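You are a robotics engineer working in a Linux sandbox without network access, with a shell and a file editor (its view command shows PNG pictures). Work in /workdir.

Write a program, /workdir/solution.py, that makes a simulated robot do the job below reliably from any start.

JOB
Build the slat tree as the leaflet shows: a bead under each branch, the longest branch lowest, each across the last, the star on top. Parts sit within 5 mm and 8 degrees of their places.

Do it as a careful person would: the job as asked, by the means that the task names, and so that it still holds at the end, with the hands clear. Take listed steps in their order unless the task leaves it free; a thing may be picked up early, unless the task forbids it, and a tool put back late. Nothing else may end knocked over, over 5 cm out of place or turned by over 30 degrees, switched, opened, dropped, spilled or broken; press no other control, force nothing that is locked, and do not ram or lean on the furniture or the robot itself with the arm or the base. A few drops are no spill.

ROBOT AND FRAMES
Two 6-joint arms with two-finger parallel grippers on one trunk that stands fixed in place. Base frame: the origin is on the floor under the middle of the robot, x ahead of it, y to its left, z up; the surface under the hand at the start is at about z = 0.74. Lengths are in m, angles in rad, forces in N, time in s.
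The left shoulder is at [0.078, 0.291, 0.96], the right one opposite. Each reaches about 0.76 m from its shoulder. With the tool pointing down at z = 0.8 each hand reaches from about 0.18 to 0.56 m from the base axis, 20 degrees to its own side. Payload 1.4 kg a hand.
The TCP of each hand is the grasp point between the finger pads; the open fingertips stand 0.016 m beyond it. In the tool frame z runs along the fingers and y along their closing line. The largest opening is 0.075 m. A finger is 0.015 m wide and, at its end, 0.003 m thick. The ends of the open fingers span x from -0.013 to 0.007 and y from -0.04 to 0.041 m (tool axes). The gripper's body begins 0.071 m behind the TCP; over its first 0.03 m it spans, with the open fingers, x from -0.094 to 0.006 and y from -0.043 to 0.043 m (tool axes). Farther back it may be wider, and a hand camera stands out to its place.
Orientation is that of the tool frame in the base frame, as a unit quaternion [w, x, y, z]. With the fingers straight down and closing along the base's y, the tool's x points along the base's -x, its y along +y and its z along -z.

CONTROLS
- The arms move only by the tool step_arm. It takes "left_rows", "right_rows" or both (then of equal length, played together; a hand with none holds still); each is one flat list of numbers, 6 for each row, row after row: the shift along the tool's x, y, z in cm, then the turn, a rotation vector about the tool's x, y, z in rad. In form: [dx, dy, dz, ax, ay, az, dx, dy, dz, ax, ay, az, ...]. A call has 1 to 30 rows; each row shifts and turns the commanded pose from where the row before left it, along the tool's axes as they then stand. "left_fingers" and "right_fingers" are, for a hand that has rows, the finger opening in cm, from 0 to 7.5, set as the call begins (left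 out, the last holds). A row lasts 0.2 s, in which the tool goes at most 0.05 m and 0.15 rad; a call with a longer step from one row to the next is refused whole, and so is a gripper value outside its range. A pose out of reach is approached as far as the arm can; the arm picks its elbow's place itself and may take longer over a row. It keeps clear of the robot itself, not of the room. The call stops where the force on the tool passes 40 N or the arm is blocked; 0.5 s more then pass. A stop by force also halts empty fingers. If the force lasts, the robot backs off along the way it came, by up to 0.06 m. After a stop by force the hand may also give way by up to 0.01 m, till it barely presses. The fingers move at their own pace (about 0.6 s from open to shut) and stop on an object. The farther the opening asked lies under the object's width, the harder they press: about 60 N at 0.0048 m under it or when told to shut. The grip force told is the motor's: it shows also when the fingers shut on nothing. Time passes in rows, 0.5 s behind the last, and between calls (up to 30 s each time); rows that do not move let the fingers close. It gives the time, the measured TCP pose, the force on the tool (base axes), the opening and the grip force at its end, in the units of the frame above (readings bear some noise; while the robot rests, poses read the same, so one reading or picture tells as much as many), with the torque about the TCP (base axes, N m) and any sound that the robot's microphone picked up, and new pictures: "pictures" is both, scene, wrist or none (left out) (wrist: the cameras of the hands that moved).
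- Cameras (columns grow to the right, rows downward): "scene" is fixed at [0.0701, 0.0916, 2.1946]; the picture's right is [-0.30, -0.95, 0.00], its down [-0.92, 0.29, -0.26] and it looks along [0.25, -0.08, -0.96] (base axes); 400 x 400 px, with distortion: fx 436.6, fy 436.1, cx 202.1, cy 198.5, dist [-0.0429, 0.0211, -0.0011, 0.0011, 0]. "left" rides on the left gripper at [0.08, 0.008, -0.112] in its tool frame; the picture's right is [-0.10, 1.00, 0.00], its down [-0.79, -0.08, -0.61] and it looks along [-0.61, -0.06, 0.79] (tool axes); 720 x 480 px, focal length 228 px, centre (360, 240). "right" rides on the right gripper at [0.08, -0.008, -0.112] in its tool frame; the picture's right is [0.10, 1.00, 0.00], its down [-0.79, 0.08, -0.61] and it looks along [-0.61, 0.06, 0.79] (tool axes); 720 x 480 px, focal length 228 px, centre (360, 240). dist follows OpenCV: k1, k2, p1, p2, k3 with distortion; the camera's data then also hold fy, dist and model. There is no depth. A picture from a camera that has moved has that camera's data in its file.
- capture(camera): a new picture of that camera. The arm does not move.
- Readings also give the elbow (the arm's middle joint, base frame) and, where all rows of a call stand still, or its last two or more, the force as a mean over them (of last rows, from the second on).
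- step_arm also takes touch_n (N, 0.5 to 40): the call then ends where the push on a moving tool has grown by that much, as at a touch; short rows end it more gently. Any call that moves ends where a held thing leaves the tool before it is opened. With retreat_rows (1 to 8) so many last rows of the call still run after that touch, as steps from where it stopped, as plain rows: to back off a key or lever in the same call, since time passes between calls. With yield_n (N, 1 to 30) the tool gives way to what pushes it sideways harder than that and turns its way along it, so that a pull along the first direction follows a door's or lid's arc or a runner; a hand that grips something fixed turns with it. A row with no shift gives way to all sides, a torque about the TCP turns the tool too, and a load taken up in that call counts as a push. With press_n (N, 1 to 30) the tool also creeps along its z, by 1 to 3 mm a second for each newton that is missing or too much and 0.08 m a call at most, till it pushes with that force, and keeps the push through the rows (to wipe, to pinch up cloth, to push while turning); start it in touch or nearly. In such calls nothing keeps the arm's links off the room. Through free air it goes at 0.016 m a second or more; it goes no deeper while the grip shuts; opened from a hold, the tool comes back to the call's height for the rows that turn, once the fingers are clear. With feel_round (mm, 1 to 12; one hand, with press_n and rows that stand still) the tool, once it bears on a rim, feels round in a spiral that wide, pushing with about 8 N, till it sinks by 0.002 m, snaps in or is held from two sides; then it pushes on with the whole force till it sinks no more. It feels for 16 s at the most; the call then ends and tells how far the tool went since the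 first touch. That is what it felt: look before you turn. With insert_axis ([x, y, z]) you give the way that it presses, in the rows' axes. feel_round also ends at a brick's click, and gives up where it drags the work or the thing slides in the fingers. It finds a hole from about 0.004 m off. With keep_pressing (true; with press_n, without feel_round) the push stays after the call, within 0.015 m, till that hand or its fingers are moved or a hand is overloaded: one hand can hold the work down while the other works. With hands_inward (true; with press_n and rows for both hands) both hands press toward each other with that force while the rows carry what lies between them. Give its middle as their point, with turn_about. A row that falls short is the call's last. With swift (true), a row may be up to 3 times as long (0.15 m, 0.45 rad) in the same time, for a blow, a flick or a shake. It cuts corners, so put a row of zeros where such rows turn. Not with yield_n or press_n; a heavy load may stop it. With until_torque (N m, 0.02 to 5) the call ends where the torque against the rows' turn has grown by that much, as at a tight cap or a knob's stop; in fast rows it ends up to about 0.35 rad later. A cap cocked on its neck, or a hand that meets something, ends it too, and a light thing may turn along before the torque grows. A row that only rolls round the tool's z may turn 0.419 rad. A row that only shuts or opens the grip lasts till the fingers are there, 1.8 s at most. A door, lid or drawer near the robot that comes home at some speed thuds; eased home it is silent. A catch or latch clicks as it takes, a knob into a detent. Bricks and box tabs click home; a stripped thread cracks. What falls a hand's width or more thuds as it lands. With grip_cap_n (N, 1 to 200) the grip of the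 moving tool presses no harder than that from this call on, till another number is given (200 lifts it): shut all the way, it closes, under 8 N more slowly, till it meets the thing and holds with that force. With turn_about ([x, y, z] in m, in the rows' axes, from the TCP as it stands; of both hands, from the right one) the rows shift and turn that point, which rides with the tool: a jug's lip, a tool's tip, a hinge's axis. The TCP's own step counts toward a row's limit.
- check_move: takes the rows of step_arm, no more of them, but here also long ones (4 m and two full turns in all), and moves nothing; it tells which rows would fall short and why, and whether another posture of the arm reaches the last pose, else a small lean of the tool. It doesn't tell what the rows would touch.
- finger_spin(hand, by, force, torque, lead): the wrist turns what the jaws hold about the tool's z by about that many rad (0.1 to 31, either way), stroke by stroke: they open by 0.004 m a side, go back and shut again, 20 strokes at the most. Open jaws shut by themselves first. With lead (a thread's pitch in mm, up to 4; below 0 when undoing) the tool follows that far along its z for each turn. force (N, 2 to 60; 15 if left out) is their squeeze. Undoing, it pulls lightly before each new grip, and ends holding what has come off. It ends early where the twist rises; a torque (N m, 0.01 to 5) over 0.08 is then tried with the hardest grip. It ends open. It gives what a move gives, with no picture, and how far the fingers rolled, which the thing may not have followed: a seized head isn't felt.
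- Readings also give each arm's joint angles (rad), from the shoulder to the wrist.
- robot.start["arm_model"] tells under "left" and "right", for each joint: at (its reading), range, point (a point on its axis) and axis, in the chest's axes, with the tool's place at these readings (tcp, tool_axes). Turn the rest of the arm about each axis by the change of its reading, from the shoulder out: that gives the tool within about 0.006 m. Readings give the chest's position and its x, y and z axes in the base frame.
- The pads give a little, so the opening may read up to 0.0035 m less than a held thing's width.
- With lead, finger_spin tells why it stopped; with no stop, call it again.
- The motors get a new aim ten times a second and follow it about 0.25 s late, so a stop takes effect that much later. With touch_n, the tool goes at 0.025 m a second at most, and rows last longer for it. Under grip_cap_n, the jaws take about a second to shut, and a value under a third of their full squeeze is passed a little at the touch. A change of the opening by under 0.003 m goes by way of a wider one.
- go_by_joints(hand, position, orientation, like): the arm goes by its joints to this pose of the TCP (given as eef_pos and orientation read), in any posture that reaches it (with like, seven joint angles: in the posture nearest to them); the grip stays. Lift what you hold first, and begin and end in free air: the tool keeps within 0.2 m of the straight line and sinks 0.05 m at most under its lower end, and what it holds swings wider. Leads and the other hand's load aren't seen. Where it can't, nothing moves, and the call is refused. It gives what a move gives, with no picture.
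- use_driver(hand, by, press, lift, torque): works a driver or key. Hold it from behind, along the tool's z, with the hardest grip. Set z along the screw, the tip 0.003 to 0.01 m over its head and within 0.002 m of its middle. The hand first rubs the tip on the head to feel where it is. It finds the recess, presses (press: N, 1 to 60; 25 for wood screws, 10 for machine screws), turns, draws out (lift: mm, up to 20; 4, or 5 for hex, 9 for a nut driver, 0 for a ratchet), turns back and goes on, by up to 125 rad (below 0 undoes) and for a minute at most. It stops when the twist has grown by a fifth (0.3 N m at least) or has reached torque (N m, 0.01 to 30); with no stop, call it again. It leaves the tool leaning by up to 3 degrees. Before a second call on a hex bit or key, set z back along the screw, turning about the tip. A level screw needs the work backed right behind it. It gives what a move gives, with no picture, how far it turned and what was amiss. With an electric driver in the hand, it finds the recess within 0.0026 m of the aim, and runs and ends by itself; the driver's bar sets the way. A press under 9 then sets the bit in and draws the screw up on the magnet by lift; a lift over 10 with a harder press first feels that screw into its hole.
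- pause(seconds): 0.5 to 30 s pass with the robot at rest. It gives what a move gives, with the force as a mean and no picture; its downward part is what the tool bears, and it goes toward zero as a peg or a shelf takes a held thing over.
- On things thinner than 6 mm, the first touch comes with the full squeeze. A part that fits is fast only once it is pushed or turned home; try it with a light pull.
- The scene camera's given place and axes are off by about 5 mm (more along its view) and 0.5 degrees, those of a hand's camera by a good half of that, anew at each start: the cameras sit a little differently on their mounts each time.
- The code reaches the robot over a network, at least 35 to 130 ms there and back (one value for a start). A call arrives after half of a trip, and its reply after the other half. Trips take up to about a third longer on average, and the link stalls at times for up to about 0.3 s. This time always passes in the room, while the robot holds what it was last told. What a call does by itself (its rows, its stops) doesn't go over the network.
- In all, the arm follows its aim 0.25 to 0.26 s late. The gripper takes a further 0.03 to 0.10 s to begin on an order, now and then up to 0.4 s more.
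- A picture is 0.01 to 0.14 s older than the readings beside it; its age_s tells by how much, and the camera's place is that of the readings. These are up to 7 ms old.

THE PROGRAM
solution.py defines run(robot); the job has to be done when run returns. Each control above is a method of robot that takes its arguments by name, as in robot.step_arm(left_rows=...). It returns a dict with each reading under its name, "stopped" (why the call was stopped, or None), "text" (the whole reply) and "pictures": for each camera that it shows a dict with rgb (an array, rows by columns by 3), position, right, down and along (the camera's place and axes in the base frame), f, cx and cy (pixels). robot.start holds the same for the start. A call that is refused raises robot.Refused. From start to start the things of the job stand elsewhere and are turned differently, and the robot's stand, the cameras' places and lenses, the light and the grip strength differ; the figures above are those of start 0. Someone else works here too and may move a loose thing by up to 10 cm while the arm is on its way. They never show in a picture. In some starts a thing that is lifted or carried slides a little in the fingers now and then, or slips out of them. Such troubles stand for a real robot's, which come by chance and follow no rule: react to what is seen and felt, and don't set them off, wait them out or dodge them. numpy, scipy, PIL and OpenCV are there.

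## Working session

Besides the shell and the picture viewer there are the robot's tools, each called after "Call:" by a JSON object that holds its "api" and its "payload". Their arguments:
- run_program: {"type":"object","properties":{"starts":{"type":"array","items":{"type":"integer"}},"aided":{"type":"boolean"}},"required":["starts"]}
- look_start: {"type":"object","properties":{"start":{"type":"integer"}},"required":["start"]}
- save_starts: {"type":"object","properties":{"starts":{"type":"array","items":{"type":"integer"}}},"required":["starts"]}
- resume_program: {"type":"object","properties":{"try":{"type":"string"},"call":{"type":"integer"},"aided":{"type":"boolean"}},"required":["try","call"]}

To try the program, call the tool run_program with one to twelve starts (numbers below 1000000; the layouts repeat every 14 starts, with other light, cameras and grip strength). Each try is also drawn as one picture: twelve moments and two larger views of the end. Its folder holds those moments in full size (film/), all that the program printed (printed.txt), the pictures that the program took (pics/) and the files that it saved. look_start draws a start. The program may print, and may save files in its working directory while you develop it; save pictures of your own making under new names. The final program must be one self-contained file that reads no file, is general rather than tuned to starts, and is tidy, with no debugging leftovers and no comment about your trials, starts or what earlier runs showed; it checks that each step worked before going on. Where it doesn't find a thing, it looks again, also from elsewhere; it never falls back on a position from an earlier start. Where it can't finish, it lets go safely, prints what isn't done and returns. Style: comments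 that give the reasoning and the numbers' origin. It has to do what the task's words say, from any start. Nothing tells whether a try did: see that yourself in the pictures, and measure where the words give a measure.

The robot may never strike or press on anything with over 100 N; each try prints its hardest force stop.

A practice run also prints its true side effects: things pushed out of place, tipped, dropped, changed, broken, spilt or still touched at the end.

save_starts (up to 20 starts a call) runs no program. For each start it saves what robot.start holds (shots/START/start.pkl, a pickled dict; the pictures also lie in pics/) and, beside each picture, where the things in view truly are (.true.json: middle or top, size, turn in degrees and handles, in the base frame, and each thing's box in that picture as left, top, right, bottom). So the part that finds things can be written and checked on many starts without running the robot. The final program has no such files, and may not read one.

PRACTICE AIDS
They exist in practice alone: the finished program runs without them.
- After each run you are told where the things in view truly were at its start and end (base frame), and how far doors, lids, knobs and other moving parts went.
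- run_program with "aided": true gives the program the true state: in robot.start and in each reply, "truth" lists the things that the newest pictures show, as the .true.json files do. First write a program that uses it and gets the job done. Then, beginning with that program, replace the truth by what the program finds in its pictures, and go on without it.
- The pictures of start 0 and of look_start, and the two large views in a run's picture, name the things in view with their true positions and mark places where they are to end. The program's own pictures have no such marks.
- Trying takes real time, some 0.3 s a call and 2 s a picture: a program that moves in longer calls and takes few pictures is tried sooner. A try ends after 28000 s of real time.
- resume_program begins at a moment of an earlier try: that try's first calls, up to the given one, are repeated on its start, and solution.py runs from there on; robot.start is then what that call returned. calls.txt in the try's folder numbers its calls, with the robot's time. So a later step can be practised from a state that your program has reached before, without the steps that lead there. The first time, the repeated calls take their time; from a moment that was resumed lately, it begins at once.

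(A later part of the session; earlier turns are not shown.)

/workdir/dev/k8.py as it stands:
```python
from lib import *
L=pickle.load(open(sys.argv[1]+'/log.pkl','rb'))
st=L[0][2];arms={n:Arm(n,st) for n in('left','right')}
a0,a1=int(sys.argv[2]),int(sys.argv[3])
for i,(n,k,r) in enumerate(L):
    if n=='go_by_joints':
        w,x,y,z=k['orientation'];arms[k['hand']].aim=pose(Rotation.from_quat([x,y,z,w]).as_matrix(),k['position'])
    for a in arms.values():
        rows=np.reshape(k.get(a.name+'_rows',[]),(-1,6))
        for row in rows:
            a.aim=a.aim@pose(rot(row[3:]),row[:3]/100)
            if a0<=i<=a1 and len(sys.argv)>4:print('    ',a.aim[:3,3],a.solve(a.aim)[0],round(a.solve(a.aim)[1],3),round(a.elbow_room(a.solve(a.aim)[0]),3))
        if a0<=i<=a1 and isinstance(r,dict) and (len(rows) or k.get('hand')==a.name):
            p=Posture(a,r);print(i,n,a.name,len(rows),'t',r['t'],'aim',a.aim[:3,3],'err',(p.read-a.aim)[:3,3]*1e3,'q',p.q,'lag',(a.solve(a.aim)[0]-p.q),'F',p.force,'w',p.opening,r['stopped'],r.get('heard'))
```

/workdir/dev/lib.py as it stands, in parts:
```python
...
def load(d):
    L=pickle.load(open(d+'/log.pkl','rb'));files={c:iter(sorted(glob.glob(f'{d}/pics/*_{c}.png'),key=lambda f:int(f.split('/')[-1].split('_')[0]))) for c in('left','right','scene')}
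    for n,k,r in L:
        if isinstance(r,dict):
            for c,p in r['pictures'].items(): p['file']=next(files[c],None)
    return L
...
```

View /workdir/v1.png

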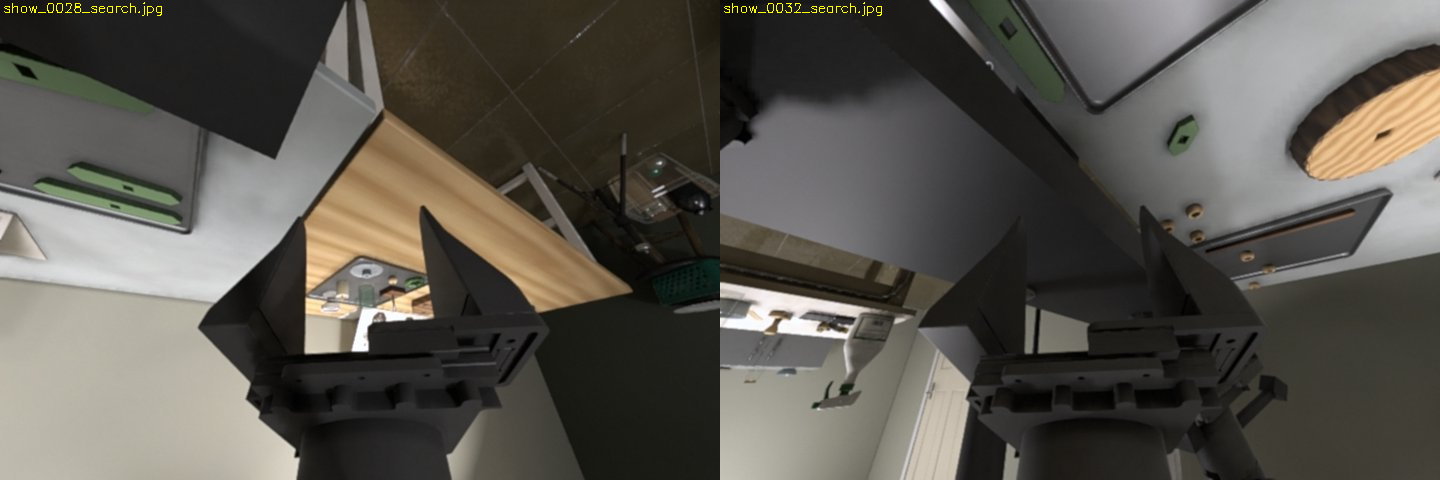

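```bash
cd /workdir/dev; python3 k8.py ../runs/020_start16 22 54 | cut -c1-220; cd ..; cat src/f_move.py
```

```text
22 step_arm left 1 t 35.6 aim [0.357 0.422 0.911] err [ 1.706 -1.044 -1.083] q [-0.378  0.179  1.894  0.899  1.774  0.824] lag [-0.002 -0.002 -0.002  0.009  0.008  0.01 ] F [5.  1.7 0.7] w 0.0104 None None
22 step_arm right 1 t 35.6 aim [ 0.357 -0.422  0.911] err [ 2.705 -0.154 -0.682] q [-0.38   0.183  1.887  0.9    1.772  0.817] lag [ 0.001 -0.006  0.005  0.008  0.01   0.017] F [ 6.8 -2.   0.5] w 0.0095 None None
23 step_arm left 26 t 41.4 aim [0.257 0.279 0.951] err [ 0.919  0.822 -0.323] q [ 0.294 -0.2    2.123  1.23   1.565 -1.098] lag [ 0.     0.    -0.002  0.007 -0.008 -0.014] F [ 3.6 -0.3  1.3] w 0.0749 None None
23 step_arm right 26 t 41.4 aim [ 0.257 -0.279  0.951] err [ 0.82  -0.118  0.476] q [ 0.295 -0.205  2.122  1.231  1.561 -1.098] lag [ 0.     0.005 -0.002  0.007 -0.003 -0.013] F [3.9 0.9 2.2] w 0.0748 None None
24 step_arm left 1 t 42.1 aim [0.257 0.279 0.951] err [ 0.919  0.822 -0.323] q [ 0.295 -0.2    2.123  1.23   1.565 -1.099] lag [ 0.     0.    -0.002  0.007 -0.008 -0.013] F [ 4.6 -0.2  2.5] w 0.0749 None None
24 step_arm right 1 t 42.1 aim [ 0.257 -0.279  0.951] err [ 0.62  -0.218  0.176] q [ 0.295 -0.203  2.122  1.232  1.559 -1.102] lag [ 0.001  0.004 -0.002  0.006 -0.002 -0.009] F [-3.3 -1.7 -2.3] w 0.0748 None None
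25 step_arm left 16 t 64.0 aim [0.306 0.427 0.985] err [-2.525  0.843  0.059] q [-0.5   -0.108  1.898  1.063  1.427 -0.471] lag [ 0.001  0.002 -0.001 -0.008 -0.006  0.013] F [1.7 0.4 1.8] w 0.0749 None None
26 step_arm left 2 t 68.5 aim [0.304 0.427 0.985] err [-0.437  0.258 -0.374] q [-0.496 -0.11   1.902  1.058  1.428 -0.465] lag [-0.001  0.001 -0.002  0.001 -0.002  0.007] F [-0.7  0.2 -1.5] w 0.0749 None None
27 step_arm left 10 t 72.4 aim [0.134 0.502 0.922] err [-0.969 -0.688 -0.228] q [-1.273 -0.414  2.387  0.801  1.372 -0.533] lag [ 0.    -0.007  0.005 -0.008 -0.006 -0.009] F [2.  1.6 1.8] w 0.0749 None None
28 step_arm left 1 t 73.2 aim [0.134 0.502 0.922] err [-0.769 -0.288 -0.228] q [-1.272 -0.412  2.386  0.8    1.372 -0.534] lag [-0.    -0.008  0.006 -0.007 -0.006 -0.007] F [1.8 2.8 1.9] w 0.0749 None None
29 step_arm right 11 t 76.3 aim [ 0.184 -0.113  0.919] err [-0.62  -3.594 -0.604] q [ 0.932 -0.295  2.31   0.93   1.273 -1.152] lag [-0.002  0.005 -0.004 -0.007 -0.013 -0.015] F [1.2 1.3 0.3] w 0.0748 None None
30 step_arm right 1 t 77.1 aim [ 0.184 -0.113  0.919] err [-0.72  -3.094 -0.504] q [ 0.93  -0.295  2.31   0.929  1.268 -1.155] lag [ 0.     0.005 -0.004 -0.006 -0.008 -0.012] F [-2.3 -2.2 -2.7] w 0.0748 None None
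31 step_arm left 28 t 83.5 aim [0.179 0.116 0.918] err [ 3.668  0.52  -1.055] q [ 0.876 -0.28   2.306  0.939  1.195 -1.178] lag [ 0.01  -0.004 -0.001  0.009 -0.005  0.002] F [-1.5  2.2 -1.2] w 0.0749 None None
32 step_arm left 1 t 84.2 aim [0.179 0.116 0.918] err [ 3.368  0.32  -1.055] q [ 0.877 -0.278  2.304  0.941  1.193 -1.178] lag [ 0.01  -0.006  0.     0.007 -0.003  0.002] F [-1.2  1.8 -0.6] w 0.0749 None None
33 step_arm right 22 t 89.4 aim [ 0.396 -0.519  0.918] err [-1.573  2.364  1.092] q [-0.577  0.321  1.694  0.776  1.425 -0.568] lag [-0.001  0.008 -0.006 -0.006  0.006  0.008] F [-5.8  3.8 -1. ] w 0.0748 None None
34 step_arm right 1 t 90.1 aim [ 0.396 -0.519  0.918] err [-1.473  2.364  1.092] q [-0.577  0.321  1.694  0.776  1.425 -0.568] lag [-0.001  0.008 -0.005 -0.006  0.006  0.008] F [-5.7  4.  -1.4] w 0.0748 None None
35 step_arm left 22 t 95.3 aim [0.404 0.527 0.919] err [ 0.043 -1.038  0.13 ] q [-0.609  0.367  1.636  0.785  1.361 -0.565] lag [-0.    -0.     0.001 -0.005  0.007  0.01 ] F [-4.8 -4.5 -1. ] w 0.0749 None None
36 step_arm left 1 t 96.1 aim [0.404 0.527 0.919] err [ 0.243 -0.838  0.03 ] q [-0.608  0.367  1.636  0.783  1.363 -0.563] lag [-0.001 -0.     0.001 -0.003  0.005  0.007] F [-5.3 -4.3 -0.9] w 0.0749 None None
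37 step_arm right 10 t 98.8 aim [ 0.405 -0.324  0.918] err [-2.325 -1.821 -1.865] q [-0.09   0.145  1.92   0.779  1.356 -0.77 ] lag [ 0.003 -0.    -0.006 -0.    -0.007 -0.011] F [ 6.  -0.6  1.2] w 0.0748 None None
38 step_arm right 1 t 99.5 aim [ 0.405 -0.324  0.918] err [-2.425 -1.721 -1.865] q [-0.09   0.145  1.921  0.779  1.356 -0.77 ] lag [ 0.003  0.    -0.006 -0.    -0.007 -0.012] F [ 6.3 -1.8  2. ] w 0.0748 None None
39 step_arm left 10 t 102.5 aim [0.411 0.327 0.918] err [-0.523  2.338 -1.508] q [-0.131  0.177  1.883  0.785  1.289 -0.776] lag [ 0.005 -0.005  0.001 -0.    -0.007 -0.01 ] F [ 6.2  1.9 -0.1] w 0.0749 None None
40 step_arm left 1 t 103.2 aim [0.411 0.327 0.918] err [-0.523  2.338 -1.608] q [-0.131  0.178  1.883  0.786  1.288 -0.782] lag [ 0.004 -0.005  0.001 -0.001 -0.006 -0.004] F [6.1 1.9 0.4] w 0.0749 None None
41 step_arm right 10 t 105.9 aim [ 0.415 -0.112  0.917] err [1.123 0.713 1.423] q [ 0.479  0.344  1.668  0.783  1.413 -0.553] lag [ 0.001  0.004 -0.002  0.006  0.005  0.006] F [-7.3 -4.5 -1.5] w 0.0748 None None
42 step_arm right 1 t 106.6 aim [ 0.415 -0.112  0.917] err [1.123 0.613 1.423] q [ 0.479  0.342  1.671  0.78   1.414 -0.55 ] lag [ 0.002  0.006 -0.004  0.009  0.005  0.004] F [-5.8 -3.5 -1.7] w 0.0748 None None
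43 step_arm left 10 t 109.4 aim [0.421 0.113 0.917] err [ 0.991 -0.212  2.334] q [ 0.439  0.348  1.662  0.77   1.341 -0.56 ] lag [ 0.002  0.008 -0.004  0.007  0.006  0.011] F [-5.9  3.2 -1.9] w 0.0749 None None
44 step_arm left 1 t 110.1 aim [0.421 0.113 0.917] err [ 1.191 -0.412  2.434] q [ 0.439  0.349  1.661  0.771  1.341 -0.559] lag [ 0.002  0.007 -0.002  0.006  0.006  0.01 ] F [-5.6  3.2 -1.3] w 0.0749 None None
45 step_arm right 16 t 114.1 aim [ 0.607 -0.489  0.908] err [0.146 1.095 2.589] q [-0.315  0.87   0.937  0.712  1.629  0.009] lag [-0.001  0.004  0.003 -0.005  0.006  0.011] F [-11.6   3.5  -2.7] w 0.0748 None None
46 step_arm right 1 t 114.8 aim [ 0.607 -0.489  0.908] err [0.346 1.095 2.689] q [-0.315  0.871  0.935  0.714  1.628  0.013] lag [-0.001  0.003  0.005 -0.006  0.007  0.006] F [-12.5   3.1  -2.6] w 0.0748 None None
47 step_arm left 16 t 118.7 aim [0.611 0.497 0.908] err [1.485 0.788 3.714] q [-0.349  0.904  0.874  0.726  1.559  0.011] lag [0.001 0.005 0.001 0.005 0.006 0.013] F [-11.9  -4.5  -1.7] w 0.0749 None None
48 step_arm left 1 t 119.4 aim [0.611 0.497 0.908] err [1.585 0.888 3.714] q [-0.349  0.905  0.873  0.726  1.559  0.011] lag [0.001 0.004 0.003 0.005 0.006 0.013] F [-12.3  -4.8  -2.9] w 0.0749 None None
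49 step_arm left 10 t 122.1 aim [0.581 0.293 0.867] err [3.268 2.843 3.592] q [-0.003  0.978  0.812  1.034  1.541  0.022] lag [ 0.004 -0.001  0.014 -0.    -0.005  0.004] F [-1.9 -0.2  1.1] w 0.0749 None None
50 step_arm left 1 t 122.8 aim [0.581 0.293 0.867] err [2.968 2.743 3.492] q [-0.003  0.976  0.816  1.032  1.541  0.022] lag [ 0.003  0.001  0.01   0.002 -0.005  0.004] F [-1.7  0.2  1.2] w 0.0749 None None
51 step_arm right 9 t 125.5 aim [ 0.545 -0.329  0.92 ] err [ 2.596 -2.832 -2.983] q [-0.113  0.698  1.141  0.935  1.488  0.235] lag [ 0.002 -0.008  0.002  0.012 -0.006  0.013] F [11.1 -2.1  0.9] w 0.0748 None None
52 step_arm right 12 t 128.5 aim [ 0.44  -0.06   0.863] err [-2.832 -0.02  -0.598] q [0.571 0.707 1.322 0.896 1.634 0.204] lag [ 0.001  0.004 -0.009 -0.001  0.01  -0.01 ] F [-3.9 -2.6 -0.7] w 0.0748 None None
53 step_arm right 1 t 129.2 aim [ 0.44  -0.06   0.863] err [-2.632 -0.22  -0.598] q [0.571 0.708 1.321 0.897 1.636 0.206] lag [ 0.001  0.003 -0.007 -0.003  0.008 -0.012] F [-3.6 -1.8 -1.9] w 0.0748 None None
54 step_arm right 4 t 130.9 aim [ 0.44  -0.06   0.863] err [-2.032  0.08   0.102] q [0.571 0.706 1.321 0.895 1.637 0.205] lag [ 0.001  0.005 -0.007 -0.     0.006 -0.012] F [-0.4  0.   0.7] w 0.0318 None None
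# ---------------------------------------------------------------- moving

FRICTION_LAG = np.array([1.5, 4.5, 3, 10, 9, 9]) / 1000  # rad by which each joint trails its aim
ROW_SHIFT, ROW_TURN = 0.04, 0.12  # four fifths of what a row may go
SHUT, OPEN = 0.0, 0.075
BEARING = 7.5  # N upward; on the way down, friction alone reads as up to 6 N
# Hand poses (x, y, z, yaw toward the middle, lean) that show the whole table and turn every
# joint widely. They stay over the tallest loose part and short of the leaflet.
SURVEY = ((0.30, 0.17, 0.98, 0, 0), (0.37, 0.25, 0.99, 0, 10), (0.29, 0.42, 0.97, 0, 0),
          (0.47, 0.45, 1.00, 20, 20), (0.48, 0.30, 0.97, 70, 5), (0.45, 0.14, 1.00, 80, 40),
          (0.50, 0.15, 1.00, 0, 40), (0.45, 0.14, 0.88, 35, 30), (0.50, 0.33, 0.90, 0, 20),
          (0.36, 0.42, 0.91, -70, 15), (0.26, 0.28, 0.95, 80, 0))


class Room:
    """The obstacles about an arm."""

    def __init__(self, things, pieces=()):
        pieces = [piece for thing in things for piece in thing.pieces()] + list(pieces)
        self.solids = [(solid, inv(T), apply(T, solid.dots)) for solid, T in pieces]
        self.low = np.array([dots.min(0) for _, _, dots in self.solids])
        self.high = np.array([dots.max(0) for _, _, dots in self.solids])

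    def clearance(self, pieces, enough=0.02, stop=0.0):
        """The pieces' least distance from the obstacles, as far as it lies between stop and enough."""
        least = enough
        for solid, T in pieces:
            dots = apply(T, solid.dots)
            gaps = np.maximum(self.low - dots.max(0), dots.min(0) - self.high).max(1)
            for k in np.flatnonzero(gaps < least):
                other, back, its_dots = self.solids[k]
                least = min(least, other.clearance(apply(back, dots)), solid.clearance(apply(inv(T), its_dots)))
                if least < stop:
                    return least
        return least

    def clear(self, pieces, margin):
        return self.clearance(pieces, margin, margin) >= margin


def lowest(pieces):
    return min((solid.corners @ T[2, :3]).min() + T[2, 3] for solid, T in pieces)


def apart(a, b):
    """About how far the hand goes between two postures: each joint's turn times its usual lever."""
    return norm((b - a) * [0.55, 0.45, 0.4, 0.25, 0.2, 0.12])


def joint_line(a, b):
    """Postures from a (left out) to b, the hand going about 12 mm from one to the next."""
    return list(np.linspace(a, b, 2 + int(apart(a, b) / 0.012))[1:])


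def route(arm, goal, room, berth):
    """The corners of a way to a posture that gives everything a berth (less near its ends), or None.

    From both ends, straight legs are tried toward random postures till they meet.
    """
    def free(q):
        margin = min(berth, *(gap + 0.12 * apart(q, end) for end, gap in ends))
        pieces, tool = arm.pieces(q), arm.frames(q)[-1]
        return (lowest(pieces) > TABLE_Z + TRAY_FLOOR + margin and apart(arm.solve(tool)[0], q) < 1e-3
                and tool[0, 3] > 0.1 and arm.body_room(q) > tightest and room.clear(pieces, margin))

    def grow(ways, to):
        way = min(ways, key=lambda way: apart(way[-1], to) + 0.05 * len(way))
        line = joint_line(way[-1], to)
        steps = list(takewhile(free, line))
        if len(steps) < len(line):
            steps = steps[:-2]
        ways.append(way + steps[-1:])
        return ways[-1]

    start, random = arm.now.q, np.random.default_rng(0)
    ends = [(q, min(room.clearance(arm.pieces(q), stop=-1), lowest(arm.pieces(q)) - TABLE_Z - TRAY_FLOOR) - 0.003)
            for q in (start, goal)]
    tightest = min(0, arm.body_room(start), arm.body_room(goal)) - 0.002
    sides = [[start]], [[goal]]
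    for n, spread in enumerate(np.linspace(0, 1, 200) ** 0.5 if room.clear(arm.pieces(goal), 0) else ()):
        via = start + (goal - start) * random.uniform() + 0.7 * spread * (random.normal(size=6) - [0, 1, 0, 0, 0, 0])
        here = grow(sides[n % 2], via.clip(arm.limits[:, 0] + 0.02, arm.limits[:, 1] - 0.02))
        there = grow(sides[1 - n % 2], here[-1])
        if apart(here[-1], there[-1]) < 1e-6:
            rest, corners = (here + there[-2::-1])[::-1 if n % 2 else 1], []
            while len(rest) > 1:  # leave out needless corners
                rest = rest[next(k for k in range(len(rest) - 1, 0, -1)
                                 if k == 1 or all(map(free, joint_line(rest[0], rest[k])))):]
                corners.append(rest[0])
            return corners
    return None


class Rig:
    """Moves both arms by their true, calibrated poses, and takes their pictures."""

    def __init__(self, robot):
        self.robot, self.scene = robot, Scene()
        self.arms = [Arm(name, robot.start) for name in ("left", "right")]

    def other(self, arm):
        return self.arms[arm is self.arms[0]]

    def read(self, reply):
        for arm in self.arms:
            arm.now = Posture(arm, reply)
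            arm.now.lag = arm.solve(arm.aim)[0] - arm.now.q

    def play(self, ways, fingers=None, **options):
        """One call through these postures for each arm. Each joint is aimed ahead by its friction."""
        aims = {arm: arm.aim for arm in ways}
        for arm, way in ways.items():
            rows, last = [], arm.now.q
            for q in way:
                arm.heading, last = np.clip(arm.heading + (q - last) / (FRICTION_LAG / 2 + 0.001), -1, 1), q
                aim = shifted(arm.frames(q + FRICTION_LAG * arm.heading)[-1], arm.trim)
                step, aims[arm] = inv(aims[arm]) @ aim, aim
                arm.trim *= math.exp(-norm(step[:3, 3]) / 0.25)  # 0.25 m away, it says little
                rows += np.r_[100 * step[:3, 3], rotvec(step[:3, :3])].tolist()
            options[arm.name + "_rows"] = rows or [0.0] * (6 if fingers is None else 24)
            if fingers is not None:
                options[arm.name + "_fingers"] = 100 * min(fingers, OPEN)
        reply = self.robot.step_arm(**options)
        for arm in ways:
            arm.aim = aims[arm]
        self.read(reply)
        LOG('HEARD', reply.get('heard')) if reply.get('heard') else 0
        if reply["stopped"] or any(norm(arm.aim - arm.now.read) > 0.12 or norm((arm.aim - arm.now.read)[:3, 3]) > 0.025
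                                   for arm in ways):
            for arm in ways:
                self.hold_still(arm)
            raise arm.mishap(arm.true_frames(last)[-1], reply["stopped"] or "fell short of its way")
        return reply

    def hold_still(self, arm):
        """At the start or after a stop, only a move to a stated pose tells what is commanded: the one where the tool is."""
        arm.aim, arm.trim = arm.now.read, np.zeros(3)
        x, y, z, w = Rotation.from_matrix(arm.aim[:3, :3]).as_quat()
        self.read(self.robot.go_by_joints(hand=arm.name, position=arm.aim[:3, 3].tolist(),
                                          orientation=[w, x, y, z], like=np.insert(arm.now.q, 2, 0).tolist()))

    def relax(self, arm):
        """Where the tool rests farther off its aim than friction explains, as after a load, aim where it is."""
        off = inv(arm.aim) @ arm.now.read
        if norm(off[:3, 3]) > 0.009 or norm(rotvec(off[:3, :3])) > 0.03:
            self.hold_still(arm)

    def grip(self, arm, opening, force=200):
        self.play({arm: []}, opening, grip_cap_n=force)

    def release(self, arm, opening):
        """Open the fingers, anew if a stop halts them."""
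        arm.held = None
        for _ in range(3):
            with suppress(Mishap):
                self.grip(arm, opening)
                break
        self.relax(arm)

    def follow(self, ways, pace=1.0, fingers=None):
        """Go along finely spaced postures, starting and ending gently."""
        courses = {}
        for arm, way in ways.items():
            way = np.array([arm.now.q, *way])
            tools = [arm.frames(q)[-1] for q in way]
            rows = [max(norm(B[:3, 3] - A[:3, 3]) / ROW_SHIFT, norm(B[:3, :3] - A[:3, :3]) / 2 ** 0.5 / ROW_TURN) + 1e-9
                    for A, B in zip(tools, tools[1:])]
            courses[arm] = way, np.r_[0, np.cumsum(rows)] / pace
        longest = max(rows[-1] for _, rows in courses.values())
        calls = math.ceil(longest / 26)
        count = math.ceil(longest / calls) + min(4, math.ceil(2 * longest))
        speeds = np.minimum(np.minimum(np.arange(count) + 1, np.arange(count)[::-1] + 0.5), 4)
        for call in range(calls):
            shares = (call + np.cumsum(speeds) / speeds.sum()) / calls
            self.play({arm: np.array([np.interp(shares * rows[-1], rows, joint) for joint in way.T]).T
                       for arm, (way, rows) in courses.items()}, fingers)

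    def glide(self, arm, *tools, pace=0.25):
        """Move the tool along straight lines through these poses."""
        way = [arm.motors_for(T) for A, B in zip((arm.tool, *tools), tools) for T in between(A, B, 0.005)]
        if way[-1][1] < 0:
            raise arm.mishap(tools[-1], "can't reach a pose")
        self.follow({arm: [q for q, leeway in way if leeway >= 0]}, pace)

    def correct(self, arm, miss):
        """Learn from a miss in free air: half of it is a steady offset, the rest is chance."""
        arm.trim = np.clip(arm.trim - miss / 2, -0.009, 0.009)

    def settle(self, arm, tool):
        """Take up what friction and sag leave, till the pads are within 1.7 mm of their place and bear on nothing."""
        for left in range(4, -1, -1):
            miss, bears = apply(arm.tool, PAD) - apply(tool, PAD), arm.now.force[2] > BEARING
            LOG('settle', miss * 1e3, arm.now.force)
            if not bears and norm(miss) < (0.0017 if left else 0.004):
                return
            if bears:
                tool = raised(tool, 0.0015)
            else:
                self.correct(arm, miss)
            self.glide(arm, tool)
        raise arm.mishap(tool, "is held up")

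    def room(self, *left_out, more=()):
        left_out = [*left_out, *(arm.held for arm in self.arms)]
        return Room([thing for thing in self.scene.things if thing not in left_out], more)

    def travel(self, arm, tool, fingers=math.nan, may_ask=True):
        """Go to a pose through free air, round whatever is in the way; the other arm may be asked to leave."""
        self.relax(arm)
        if fingers < arm.now.opening - 0.001:  # the way is gone with the narrower opening
            self.grip(arm, fingers)
        for berth, pace, ask in ((0.025, 1, False), (0.012, 0.4, False), (0.012, 0.4, may_ask)):
            if ask:
                self.rest(self.other(arm), may_ask=False)
            corners = route(arm, arm.motors_for(tool)[0], self.room(more=self.other(arm).pieces()), berth)
            if corners:
                break
        else:
            raise arm.mishap(tool, "has no free way")
        for q in corners:
            self.follow({arm: joint_line(arm.now.q, q)}, pace * (0.7 if arm.held else 1.0))
        if fingers > arm.now.opening + 0.001:
            self.grip(arm, fingers)

    def rest(self, arm, may_ask=True):
        self.travel(arm, pose(hand_axes(0, 15 * DEG), [0.3, 0.42 * arm.side, 0.98]), may_ask=may_ask)

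    def arrive(self, arm, way, fingers=math.nan):
        """Travel to the first of these poses; if the other arm is near any of them, it goes to its rest first."""
        room = Room([], self.other(arm).pieces())
        if not all(room.clear(arm.pieces(arm.motors_for(T)[0]), 0.04) for T in way):
            self.rest(self.other(arm))
        self.travel(arm, way[0], fingers)

    def look(self, *arms):
        """A view from each of these hands, at rest."""
        reply = self.play({arm: [] for arm in arms}, pictures="wrist")
        views = [View(arm, reply["pictures"][arm.name], self.other(arm)) for arm in arms]
        for view in views:
            if view.arm.held:
                view.arm.held.parent = view
        return views

    def viewpoints(self, arm, points, hiders, room, distance, slope):
        """Free hand poses that show the points, nearest to that distance and downward slope first."""
        target, options = points.mean(0), []
        for yaw, farther, steeper, up in product(np.arange(-180, 180, 20) * DEG, (0, 0.05, 0.12, 0.2),
                                                 np.array([0, -12, 15]) * DEG, np.array([15, 32, 48]) * DEG):
            # "up" is the target's angle from the fingers' direction; the fingertips are at 30 degrees.
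            R = hand_axes(yaw, math.pi / 2 - slope - steeper - up)
            eye = target - (distance + farther) * (rot_z(yaw) @ rot_y(slope + steeper))[:, 0]
            tool = pose(R, eye - R @ arm.mount[:3, 3])
            q, spare = arm.motors_for(tool)
            if spare > 0.08:
                options.append((8 * farther + 2 * abs(steeper) + 0.3 * norm(q - arm.now.q), q, tool, eye))
        for _, q, tool, eye in sorted(options, key=lambda option: option[0]):
            hand = hand_pieces(tool, OPEN)
            if (lowest(hand) > TABLE_Z + 0.03 and unhidden(eye, points, hiders + hand_pieces(tool, OPEN, False)).mean() > 0.8
                    and room.clear(arm.pieces(q) + hand, 0.03)):
                yield tool

    def survey(self):
        views = [View(arm, self.robot.start["pictures"][arm.name], self.other(arm)) for arm in self.arms]
        for arm in self.arms:
            self.hold_still(arm)
        for n, (x, y, z, yaw, lean) in enumerate(SURVEY):
            goals = {arm: pose(hand_axes(-arm.side * yaw * DEG, lean * DEG), [x, arm.side * y, z]) for arm in self.arms}
            # Open and nearly shut fingers hide different parts of the table.
            self.follow({arm: joint_line(arm.now.q, arm.motors_for(T)[0]) for arm, T in goals.items()},
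                        fingers=OPEN if n % 3 == 1 else 0.01)
            views += self.look(*self.arms)
        self.scene.chart(views, self.arms)
```

```bash
cd /workdir; python3 -c "
import cv2
im=cv2.imread('shots/16/pics/000_scene.png'); cv2.imwrite('v2.png',cv2.resize(im,None,fx=2.5,fy=2.5,interpolation=cv2.INTER_CUBIC))"; python3 -c "
import json
for t in json.load(open('shots/16/pics/000_scene.true.json')) if isinstance(json.load(open('shots/16/pics/000_scene.true.json')),list) else json.load(open('shots/16/pics/000_scene.true.json'))['things']: print({k:v for k,v in t.items() if k in ('name','middle','top','turn','box')})"
```

```text
{'name': 'log slice stand', 'box': [214, 144, 257, 180]}
{'name': 'square tree trunk', 'box': [197, 208, 279, 235]}
{'name': 'tree bead', 'box': [178, 186, 187, 195]}
{'name': 'tree branch', 'box': [153, 111, 172, 132]}
{'name': 'tree bead', 'box': [263, 271, 275, 283]}
{'name': 'tree branch', 'box': [193, 92, 208, 116]}
{'name': 'tree bead', 'box': [164, 193, 172, 203]}
{'name': 'tree branch'}
{'name': 'tree bead', 'box': [278, 328, 291, 341]}
{'name': 'tree branch', 'box': [179, 95, 194, 113]}
{'name': 'tree bead', 'box': [191, 295, 203, 307]}
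{'name': 'tree branch', 'box': [195, 118, 219, 129]}
{'name': 'tree bead', 'box': [183, 207, 192, 217]}
{'name': 'tree branch'}
{'name': 'tree bead', 'box': [228, 239, 239, 250]}
{'name': 'tree branch', 'box': [168, 152, 179, 163]}
```

View /workdir/v2.png

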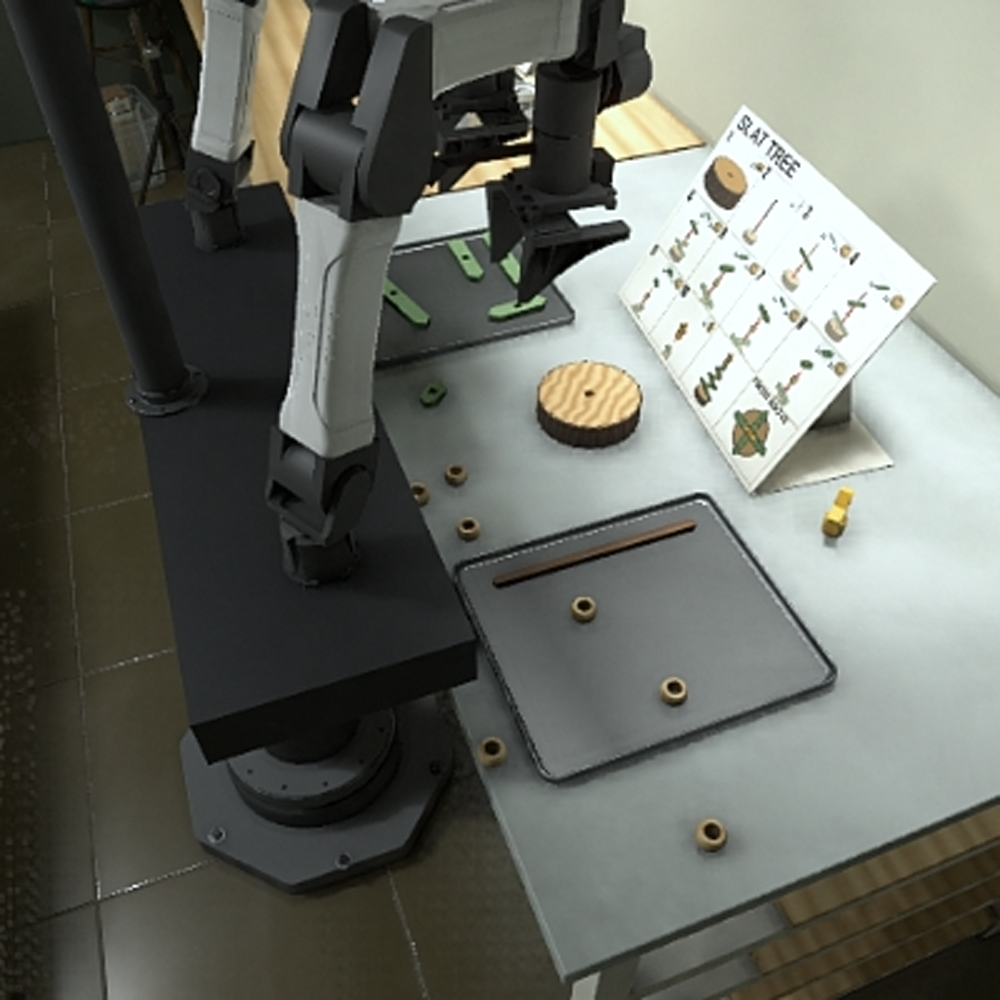

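```bash
cd /workdir/dev; cat top.py; cat fake.py; cat ed.py; cat par.sh
```

```text
from fake import *
def top(S,extra=(),hi=()):
    im=np.full((900,1400,3),255,np.uint8);px=lambda P:np.int32(np.c_[700-P[:,1]*1000,950-P[:,0]*1000])
    cv2.polylines(im,[px(S.area)],True,(200,200,200),1)
    for t in S.things:
        for so,T in t.pieces():cv2.polylines(im,[cv2.convexHull(px(apply(T,so.corners)))],True,(0,0,255) if t in hi else (0,130,0) if t.shape.kind=='branch' else (0,0,0),1,cv2.LINE_AA)
    for so,T in extra:cv2.polylines(im,[cv2.convexHull(px(apply(T,so.corners)))],True,(255,0,0),1,cv2.LINE_AA)
    return im
def dry(s):
    R=Fake(load(sdir(s))[0][2]);B=Dry(R);R.rig=B;B.layout=s;B.search=lambda *a:0;return B
if __name__=='__main__':
    for s in range(14):
        B=dry(s);B.survey();cv2.imwrite(f'/tmp/top{s:02d}.png',top(B.scene))
"""Planning dry run: perfect robot, no pictures."""
from lib import *
class Fake:
    class Refused(Exception):pass
    def __init__(s,st):
        s.start=st;s.arms={n:Arm(n,st) for n in('left','right')};s.w={n:.075 for n in s.arms};s.n=0;s.rows=0;s.hold=None
    def reply(s):
        r={'stopped':None}
        for n,a in s.arms.items():
            x,y,z,w=Rotation.from_matrix(a.aim[:3,:3]).as_quat();T=a.frames(a.solve(a.aim)[0]-FRICTION_LAG*s.rig.arms[n=='right'].heading)[-1];x,y,z,w=Rotation.from_matrix(T[:3,:3]).as_quat()
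            r.update({n+'_orientation':[w,x,y,z],n+'_eef_pos':T[:3,3],n+'_gripper_width':s.w[n],n+'_contact_force':[0,0,0]})
        return r
    def step_arm(s,**k):
        s.n+=1
        for n,a in s.arms.items():
            R=np.reshape(k.get(n+'_rows',[]),(-1,6));assert len(R)<=30;s.rows+=len(R)
            for row in R:
                assert norm(row[:3])<=5 and norm(row[3:])<=.15,row;a.aim=a.aim@pose(rot(row[3:]),row[:3]/100)
            if n+'_fingers' in k:s.w[n]=k[n+'_fingers']/100 or s.hold
        return s.reply()
    def go_by_joints(s,**k):s.arms[k['hand']].aim=s.rig.arms[k['hand']=='right'].aim;return s.reply()
    def capture(s,**k):s.n+=1;return s.reply()
class Dry(Builder):
    def survey(s):
        c=pickle.load(open(f'/workdir/dev/cal{s.layout}.pkl','rb'))
        for a,x in zip(s.arms,c['x']):a.x=x;a.update()
        S=s.scene;S.parts=[Part(KIT[k],T) for k,T in c['parts']];S.trays=c['trays'];S.fixtures+=[Part(TRAY,T) for T in S.trays]+[Part(BOARD,T) for T in c['boards']]+[Part(CHEST,c['chest'])];S.area=c['area']
        if s.layout==2:S.parts.append(S.lay(Part(BEAD,pose(p=[.158,-.482,.75]))))
    def look(s,*arms):
        V=[Estimate().expect(arm.tool) for arm in arms];s.robot.n+=1
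        for arm,v in zip(arms,V):
            v.arm=arm
            if arm.held:arm.held.parent=v
        return V
    def take(s,plan):
        s.robot.hold=plan.grip.width;return super().take(plan)
    def push(s,plan):
        p=plan.part;T=p.T;s.robot.hold=0.;super().push(plan);s.scene.parts.append(p)
        tip=apply(plan.grip.tool(T),PAD)
        if norm(tip[:2]-T[:2,3])<.02:p.expect(plan.goal[-1])
        else:
            h=T[:3,0]*p.shape.length/2;h*=np.sign(h@(tip-T[:3,3]));pv=T[:3,3]-.5*h;p.expect(pose(rot_z(.55*np.sign(np.cross(h,(plan.goal[-1]-T)[:3,3])[2])),pv)@pose(p=-pv)@T)
        s.inspect(s.nearest_arms(p.xy)[0],circle(0.02, TABLE_Z + 0.02, 6) + [*p.xy, 0], 0.28, 55 * DEG, *s.scene.parts) or print('NOVIEW')
match=lambda *a:[]
agreement=lambda *a:(1,100)
SHOW=lambda *a:0
def LOG(*a):
    if a[0] in('put','push','clear','MISHAP','NO WATCH'):print(*a[:2],end='; ',flush=True)
import lib;lib.borne_out=lambda *a:True;lib.match,lib.agreement,lib.SHOW,lib.LOG=match,agreement,SHOW,LOG
if __name__=='__main__':
  for s in map(int,sys.argv[1:]):
    R=Fake(load(sdir(s))[0][2]);B=Dry(R);R.rig=B;B.layout=s;t=time.time();print(s,end=': ')
    lib.MAX_MISHAPS=3;B.search=lambda *a:0;B.build();B.finish();print('TREE',len(B.tree),end=' ')
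    print('calls',R.n,'rows',R.rows,f'{time.time()-t:.0f}s')
def sub(f,*pairs):
    import glob
    f=f if '/' in f else glob.glob(f'/workdir/src/{f}_*.py')[0];s=open(f).read()
    for a,b in zip(pairs[::2],pairs[1::2]):
        if isinstance(a,tuple):
            i=s.index(a[0]);j=s.index(a[1],i) if a[1] else len(s);s=s[:i]+b+s[j:]
        else:
            assert a in s,a
            s=s.replace(a,b)
    open(f,'w').write(s)
cd /workdir/dev; (python3 $1 0 1 2 3 4 5 6 > o1.txt 2>&1 & python3 $1 7 8 9 10 11 12 13 > o2.txt 2>&1; wait); cat o1.txt o2.txt | grep -v '^ *[~^]*$' | cut -c1-420
```

```bash
cd /workdir; cat src/g_plan.py
```

```text
# ---------------------------------------------------------------- planning

PAD = np.array([-0.002, 0, 0.008])  # the middle of the pads' last 15 mm, in tool axes
FLOOR_GAP = 0.002  # under the fingertips at a grip
LIFT = 0.016  # straight up from the table: clears a tray's rim
ARRIVAL, HOVER = 0.02, 0.007  # between a part and the tip or hole, when it arrives and when it is lined up
RELEASE, RETREAT = 0.012, 0.045  # how far the fingers open, and then draw back, at the tree
MAX_DROP = 0.072  # a part may slide down the trunk's last bit: from under a hand's width it lands softly
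LEANS = np.array([-40, -28, -15, 0, 15, 28, 36, 42, 47, 52, 58, 64]) * DEG


def pinches(shape, T):
    """Where two fingers can hold a part: middle, closing line (its own axes) and width."""
    x, y, z = np.eye(3)
    if shape is BEAD:
        level = math.atan2(T[2, 0], -T[2, 1])
        turns = np.arange(0, 180, 15) * DEG if abs(T[2, 2]) > 0.97 else [level]
        return [(0 * z, rot_z(turn) @ x, BEAD_WIDTH) for turn in turns]
    if shape is STAR:  # on its faces, or on its two side points
        return [(0.004 * z, y, STAR_WIDTH), (0.011 * z, x, 0.055)]
    if shape is TRUNK:
        return [(along * z, line, TRUNK_WIDTH) for along in np.linspace(-0.04, 0.04, 5) for line in (x, y)]
    # Held 28 mm from its hole, a branch keeps the trunk clear of the gripper's body.
    end = shape.length / 2 - BRANCH_POINT - 0.006
    return [(side * along * x, y, BRANCH_WIDTH) for along in {min(end, 0.028), min(end, 0.05), end} for side in (-1, 1)]


def symmetries(shape):
    """The turns that leave a part looking the same."""
    flips = [np.eye(3)] if shape is STAR else [np.eye(3), rot_x(math.pi)]
    return [pose(rot_z(turn) @ flip) for flip in flips for turn in np.arange(0, 6.28, shape.period or 15 * DEG)]


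def raised(T, by):
    return shifted(T, by * UP)


def backed(tool, by):
    return shifted(tool, -by * tool[:3, 2])


def lean_of(tool):
    return math.atan2(-tool[2, 0], -tool[2, 2])


def strain(arm, *tools):
    """A cost that grows as these poses near the arm's limits (infinite beyond them) or poses that have failed."""
    cost = 0
    for tool in tools:
        room = arm.motors_for(tool)[1]
        if room < 0.025:
            return math.inf
        failures = sum(norm((tool - T) * [0.1, 0.1, 0.1, 1]) < 0.025 for T in arm.failed)  # 25 mm or 10 degrees
        cost = max(cost, 0.08 / room + 0.3 * failures)
    return cost


class Grip:
    """A way for an arm to hold a part; local is the part's pose in tool axes."""

    def __init__(self, arm, shape, local, width, cost=0.0):
        self.arm, self.shape, self.local, self.width, self.cost = arm, shape, local, width, cost

    def tool(self, T):
        return T @ inv(self.local)

    def rise(self, T):
        """How much higher the fingers have to be to clear what the part lies on; infinite if the camera is too low."""
        tool, floor = self.tool(T), apply(T, self.shape.corners)[:, 2].min()
        rise = max(0, floor + FLOOR_GAP - lowest(finger_pieces(tool, self.width + 0.01)))
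        return rise if lowest(body_pieces(tool)) + rise > TABLE_Z + TRAY_FLOOR + 0.004 else math.inf

    def squeeze(self, opening):
        """A cost for fingers that pass the part closely."""
        return 40 * max(0, self.width + 0.02 - opening)

    def approach(self, T):
        """The tool's poses on its way to the part, the grip last."""
        tool = raised(self.tool(T), min(self.rise(T), 0.004))
        return [backed(raised(tool, LIFT), 0.04 if self.shape is STAR else 0.025), raised(tool, LIFT), tool]

    def opening(self, T, room):
        """The widest opening with which the hand gets at the part past its neighbours, or None."""
        way = self.approach(T)
        if (strain(self.arm, *way) < math.inf and room.clear(self.arm.links(way[-1]), 0.015)
                and room.clear(finger_pieces(way[-1], self.width), 0.0015)  # or they would pinch a tray's rim too
                and all(room.clear(body_pieces(tool), 0.006) for tool in way[::-1])):
            for spare in (0.022, 0.015, 0.009):
                opening = min(self.width + spare, OPEN)
                if all(room.clear(finger_pieces(tool, opening), margin)
                       for tool, margin in zip(way[::-1], (spare / 6, spare / 6, 0.006))):
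                    return opening
        return None


def grips(arms, shape, T):
    """All grips on a part at this pose that are in reach and keep the hand off the floor."""
    found = []
    for (middle, line, width), sign in product(pinches(shape, T), (-1, 1)):
        across = sign * T[:3, :3] @ line
        if abs(across[2]) > 0.5:
            continue
        level = rot_z(math.atan2(-across[0], across[1])) @ rot_x(math.asin(across[2]))
        for lean in LEANS:
            R = level @ hand_axes(0, lean)
            tool = pose(R, apply(T, middle) - R @ PAD)
            costs = {arm: strain(arm, tool) for arm in arms}
            rise = Grip(None, shape, inv(tool) @ T, width).rise(T) if min(costs.values()) < math.inf else math.inf
            if rise < 0.008:  # half of the pads' length
                found += [Grip(arm, shape, inv(raised(tool, rise)) @ T, width, cost + 10 * norm(middle) + 10 * width)
                          for arm, cost in costs.items() if cost < math.inf]
    return found


class Seat:
    """A part's place in the tree: its poses there, and how far it slides along the trunk to get there."""

    def __init__(self, base, shape, height, slide, turns):
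        self.base, self.shape, self.slide = base, shape, slide
        self.locals = [pose(rot_z(turn), height * UP) @ S for turn in turns for S in symmetries(shape)]
        self.known = {}

    def pose(self, local, above=0.0):
        return self.base.T @ raised(local, above)

    def fill(self, part, local):
        """Let a part ride on the seat's base. Trunk and holes have about 0.6 mm of play, which allows some 2 degrees."""
        play = [0.02, 0.02, 0.02, 0.002, 0.002, 0.001] if self.shape is TRUNK else [0.015, 0.015, 0.03, 4e-4, 4e-4, 7e-4]
        part.parent = self.base
        return part.expect(pose(rot_z(yaw_of(local)), local[:3, 3]), play)

    def recall(self, method, grip, local, *more):
        """Many grips end in the same hand pose; each of these is worked out only once."""
        key = method, grip.arm, *grip.tool(local).round(3).flat
            self.known[key] = method(grip, local, *more)

    def strain(self, grip, local):
        """The cost of reaching the seat with this grip; infinite where it can't."""
        high, low = (grip.tool(self.pose(local, above)) for above in (self.slide + ARRIVAL, 0))
        between_fingers = self.shape.kind == "branch" and grip.local[2, 3] < PAD[2]
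        if between_fingers or low[2, 2] > 0.3 or lean_of(low) < 0:
            return math.inf
        return strain(grip.arm, high, low, backed(low, RETREAT))

    def drop(self, grip, local, room):
        """How far above the seat the hand has to let go; infinite where that is too far."""
        reached = math.inf
        for above in np.linspace(self.slide + HOVER, 0, 2 + int(self.slide / 0.008)):
            tool = grip.tool(self.pose(local, above))
            fingers = finger_pieces(tool, grip.width + RELEASE)
            rest = body_pieces(tool) + hand_pieces(backed(tool, RETREAT), grip.width + RELEASE) + grip.arm.links(tool)
            if not (room.clear(fingers, 0.0005) and room.clear(rest, 0.004) and lowest(rest) > TABLE_Z + 0.01):
                break
            reached = above
        allowed = 0 if self.shape in (TRUNK, STAR) else min(max(self.slide - 0.025, 0), MAX_DROP)
        return reached if reached <= allowed else math.inf


Plan = namedtuple("Plan", "cost part grip goal")


def cheapest(plans):
    return min(filter(None, plans), key=lambda plan: plan.cost, default=None)


def first(plans):
    return next(filter(None, plans), None)


def plan_mount(rig, part, T, seat, held=None):
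    """The best way to take the part from pose T into the tree, or None; the goal is its pose on the seat's base."""
    room = rig.room(part)
    options = []
    for grip, local in product([held] if held else grips(rig.arms, part.shape, T), seat.locals):
        cost = seat.recall(seat.strain, grip, local)
        if cost < (2.0 if held else 1.0):  # leaves some degrees for lining up
            options.append((grip.cost + cost + abs(lean_of(grip.tool(seat.pose(local))) - 45 * DEG), grip, local))
    openings, best = {held: OPEN}, Plan(math.inf, part, None, None)
    for cost, grip, local in sorted(options, key=lambda option: option[0]):
        if cost > best.cost - 0.2:
            break
        if openings.get(grip, True):
            cost += 3 * seat.recall(seat.drop, grip, local, room)
            if cost < best.cost and grip not in openings:
                openings[grip] = grip.opening(T, room)
            if openings.get(grip):
                best = cheapest([best, Plan(cost + grip.squeeze(openings[grip]), part, grip, local)])
    return best if best.grip else None


def open_grips(arms, shape, T, room):
    """The grips that get past the neighbours, each with its cost, about the cheapest first."""
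    for grip in sorted(grips(arms, shape, T), key=lambda grip: grip.cost):
        opening = grip.opening(T, room)
        if opening:
            yield grip, grip.cost + grip.squeeze(opening)


def free_poses(rig, part):
    """Random poses in which the part can be put down well clear of the other things, each with either side up."""
    scene, shape, random = rig.scene, part.shape, np.random.default_rng(0)
    stand = scene.all(STAND)[0]
    rooms = rig.room(part), rig.room(part, stand)
    flips = [S for S in symmetries(shape) if S[0, 0] > 0.999]
    for n in range(1500):
        # On the stand's rim a bead lies high enough for a flat grip, which takes it all down the trunk.
        high = shape is BEAD and n % 2
        xy = stand.xy + 0.044 * rot_z(random.uniform(0, 6.28))[:2, 0] if high else random.uniform((0.25, -0.5), (0.62, 0.5))
        T = lying(shape, n % 2 if shape is STAR else 0, random.uniform(0, 6.28), xy, scene.floor(xy, shape))
        if scene.on_table(xy) and rooms[high].clear(shape.pieces(T), 0.015):
            yield [T @ S for S in flips]


def plan_shift(rig, part, T, seat, held=None):
    """The best way to put the part down at a goal from which either hand can mount it (if there is a seat), or None."""
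    def put_downs():
        for goals in free_poses(rig, part) if takes else ():
            options = [Plan(cost + strain(grip.arm, grip.tool(goal)) + norm(goal[:2, 3] - T[:2, 3]), part, grip, goal)
                       for (grip, cost), goal in product(takes, goals) if grip.tool(goal)[2, 2] < 0]
            for plan in sorted(options, key=lambda plan: plan.cost)[:3]:
                opening = plan.grip.rise(plan.goal) < 0.004 and plan.grip.opening(plan.goal, room)
                if opening:
                    yield plan._replace(cost=plan.cost + plan.grip.squeeze(opening))
                    break

    room = rig.room(part)
    takes = [(held, 0)] if held else list(islice(open_grips(rig.arms, part.shape, T, room), 24))
    if not seat:
        return first(put_downs())
    pairs = ((plan, plan_mount(rig, part, plan.goal, seat)) for plan in islice(put_downs(), 80))
    return cheapest(islice((plan._replace(cost=plan.cost + onward.cost) for plan, onward in pairs if onward), 6))


def perch(tool):
    """Where the fingertips wait before and after a push."""
    return backed(raised(tool, HOVER), ARRIVAL)


def tips(arms, shape, T, point, sink):
    """Poses, as grips, that set a corner of the shut fingertips at a point, or into a hole there; the best first."""
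    found = []
    for yaw, lean, roll in product(np.arange(0, 360, 15) * DEG, np.arange(25, 61, 5) * DEG, np.arange(0, 360, 20) * DEG):
        R = hand_axes(yaw, lean) @ rot_z(roll)
        corner, *sides = FINGER_LINE[[3, 1, 4] if R[2, 0] < 0 else [4, 3, 5]] * [1, 0, 1] @ R.T
        slope = min((side - corner)[2] / norm(side - corner) for side in sides)
        if slope > 0.33:
            tool = pose(R, point - corner - sink * 0.007 * slope * UP)  # in a hole it sinks by about 7 mm times this sine
            found += [Grip(arm, shape, inv(tool) @ T, 0, strain(arm, tool, perch(tool)) - 3 * slope) for arm in arms]
    return sorted((tip for tip in found if tip.cost < math.inf), key=lambda tip: tip.cost)


def passable(tip, way, room, margin=0.002):
    """A part's poses on a way, as far as the shut hand can follow them, and come and leave there."""
    def free(T):
        return all(strain(tip.arm, tool) < math.inf and lowest(body_pieces(tool)) > TABLE_Z + 0.014
                   and room.clear(finger_pieces(tool, SHUT), margin)
                   and room.clear(body_pieces(tool) + tip.arm.links(tool), 0.006)
                   for tool in (tip.tool(T), perch(tip.tool(T))))

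    return list(takewhile(free, way))


def drag_gap(shape, T, room):
    """The distance that a pushed part's core keeps from other things: 8 mm, or less if it starts near them."""
    return np.clip(room.clearance(shape.core.pieces(T)) - 0.002, 0, 0.008)


def drag_way(rig, shape, T, room, longest):
    """The poses on the best free way over the table to a place where the part can be gripped."""
    gap = drag_gap(shape, T, room)
    queue, tried, best = [(0, [(0, 0)])], set(), []
    while queue and queue[0][0] < longest:
        length, cells = heapq.heappop(queue)
        if cells[-1] not in tried:
            tried.add(cells[-1])
            way = [shifted(T, rot_z(yaw_of(T)) @ [*cell, 0] * 0.012) for cell in cells]
            if length and not (rig.scene.on_table(way[-1][:2, 3], 0) and room.clear(shape.core.pieces(way[-1]), gap)):
                continue
            for _, cost in islice(open_grips(rig.arms, shape, way[-1], room), 3 * (length > 0.02)):
                if length + 0.1 * max(0, cost - 1.1) < longest:  # an easy grip is worth some centimetres more
                    longest, best = length + 0.1 * max(0, cost - 1.1), way
            for step in product((-1, 0, 1), repeat=2):
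                heapq.heappush(queue, (length + 0.012 * norm(step), cells + [tuple(np.add(cells[-1], step))]))
    return best


def plan_drag(rig, part):
    """For a part that no hand can grip: a pull by its hole toward a better place (the goal is its way), or None."""
    shape, T, room = part.shape, part.T, rig.room(part)
    hooks = tips(rig.arms, shape, T, T[:3, 3] + shape.height / 2 * UP, True) if shape.rims and abs(T[2, 2]) > 0.9 else []
    margins = 0.002, -0.001  # if need be, the fingers use the millimetre by which a rim is taken too thick
    hooks = [hook for hook in hooks if passable(hook, [T], room, margins[-1])]
    way = drag_way(rig, shape, T, room, 0.6)[:22] if hooks else []  # over 0.25 m, it turns by a few degrees only
    best = Plan(0, part, None, [T])
    for margin, hook in product(margins, hooks):
        if passable(hook, way[len(best.goal):][:1], room, margin):
            best = max(best, Plan(hook.cost, part, hook, passable(hook, way, room, margin)), key=lambda plan: len(plan.goal))
    return best if best.grip else None


def plan_turn(rig, part):
    """For a long part that can't be dragged either: a push at one end that swings it to a better place, or None."""
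    shape, T, room = part.shape, part.T, rig.room(part)
    half = T[:3, 2] * TRUNK_LENGTH / 2 if shape is TRUNK else T[:3, 0] * shape.length / 2
    gap, itself = drag_gap(shape, T, room), Room([part])
    for angle, end in product(np.array([35, -35, 25, -25, 15, -15]) * DEG, (half, -half) if half.any() else ()):
        # Pushed three quarters of the way out, a slat turns about a point halfway out on its other side.
        spot, pivot = T[:3, 3] + 0.75 * end, T[:3, 3] - 0.5 * end
        swings = [pose(rot_z(share * angle), pivot) @ pose(p=-pivot) for share in np.linspace(0.2, 1, 5)]
        if all(room.clear(shape.core.pieces(S @ T), gap) for S in swings) and drag_way(rig, shape, swings[-1] @ T, room, 0.1):
            ahead = np.sign(angle) * np.cross(UP, end) / norm(end)
            for behind in (0.014, 0.02, 0.026):  # a leaning finger meets the top edge some 10 mm before its tip would
                way = [T] + between(T, shifted(T, apply(swings[-1], spot) - spot + (behind - 0.01) * ahead), 0.012)
                for tip in tips(rig.arms, shape, T, spot - (shape.width / 2 + behind) * ahead, False):
                    if itself.clear(hand_pieces(tip.tool(T), SHUT), 0.002) and len(passable(tip, way, room)) == len(way):
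                        return Plan(tip.cost, part, tip, way)
    return None
```

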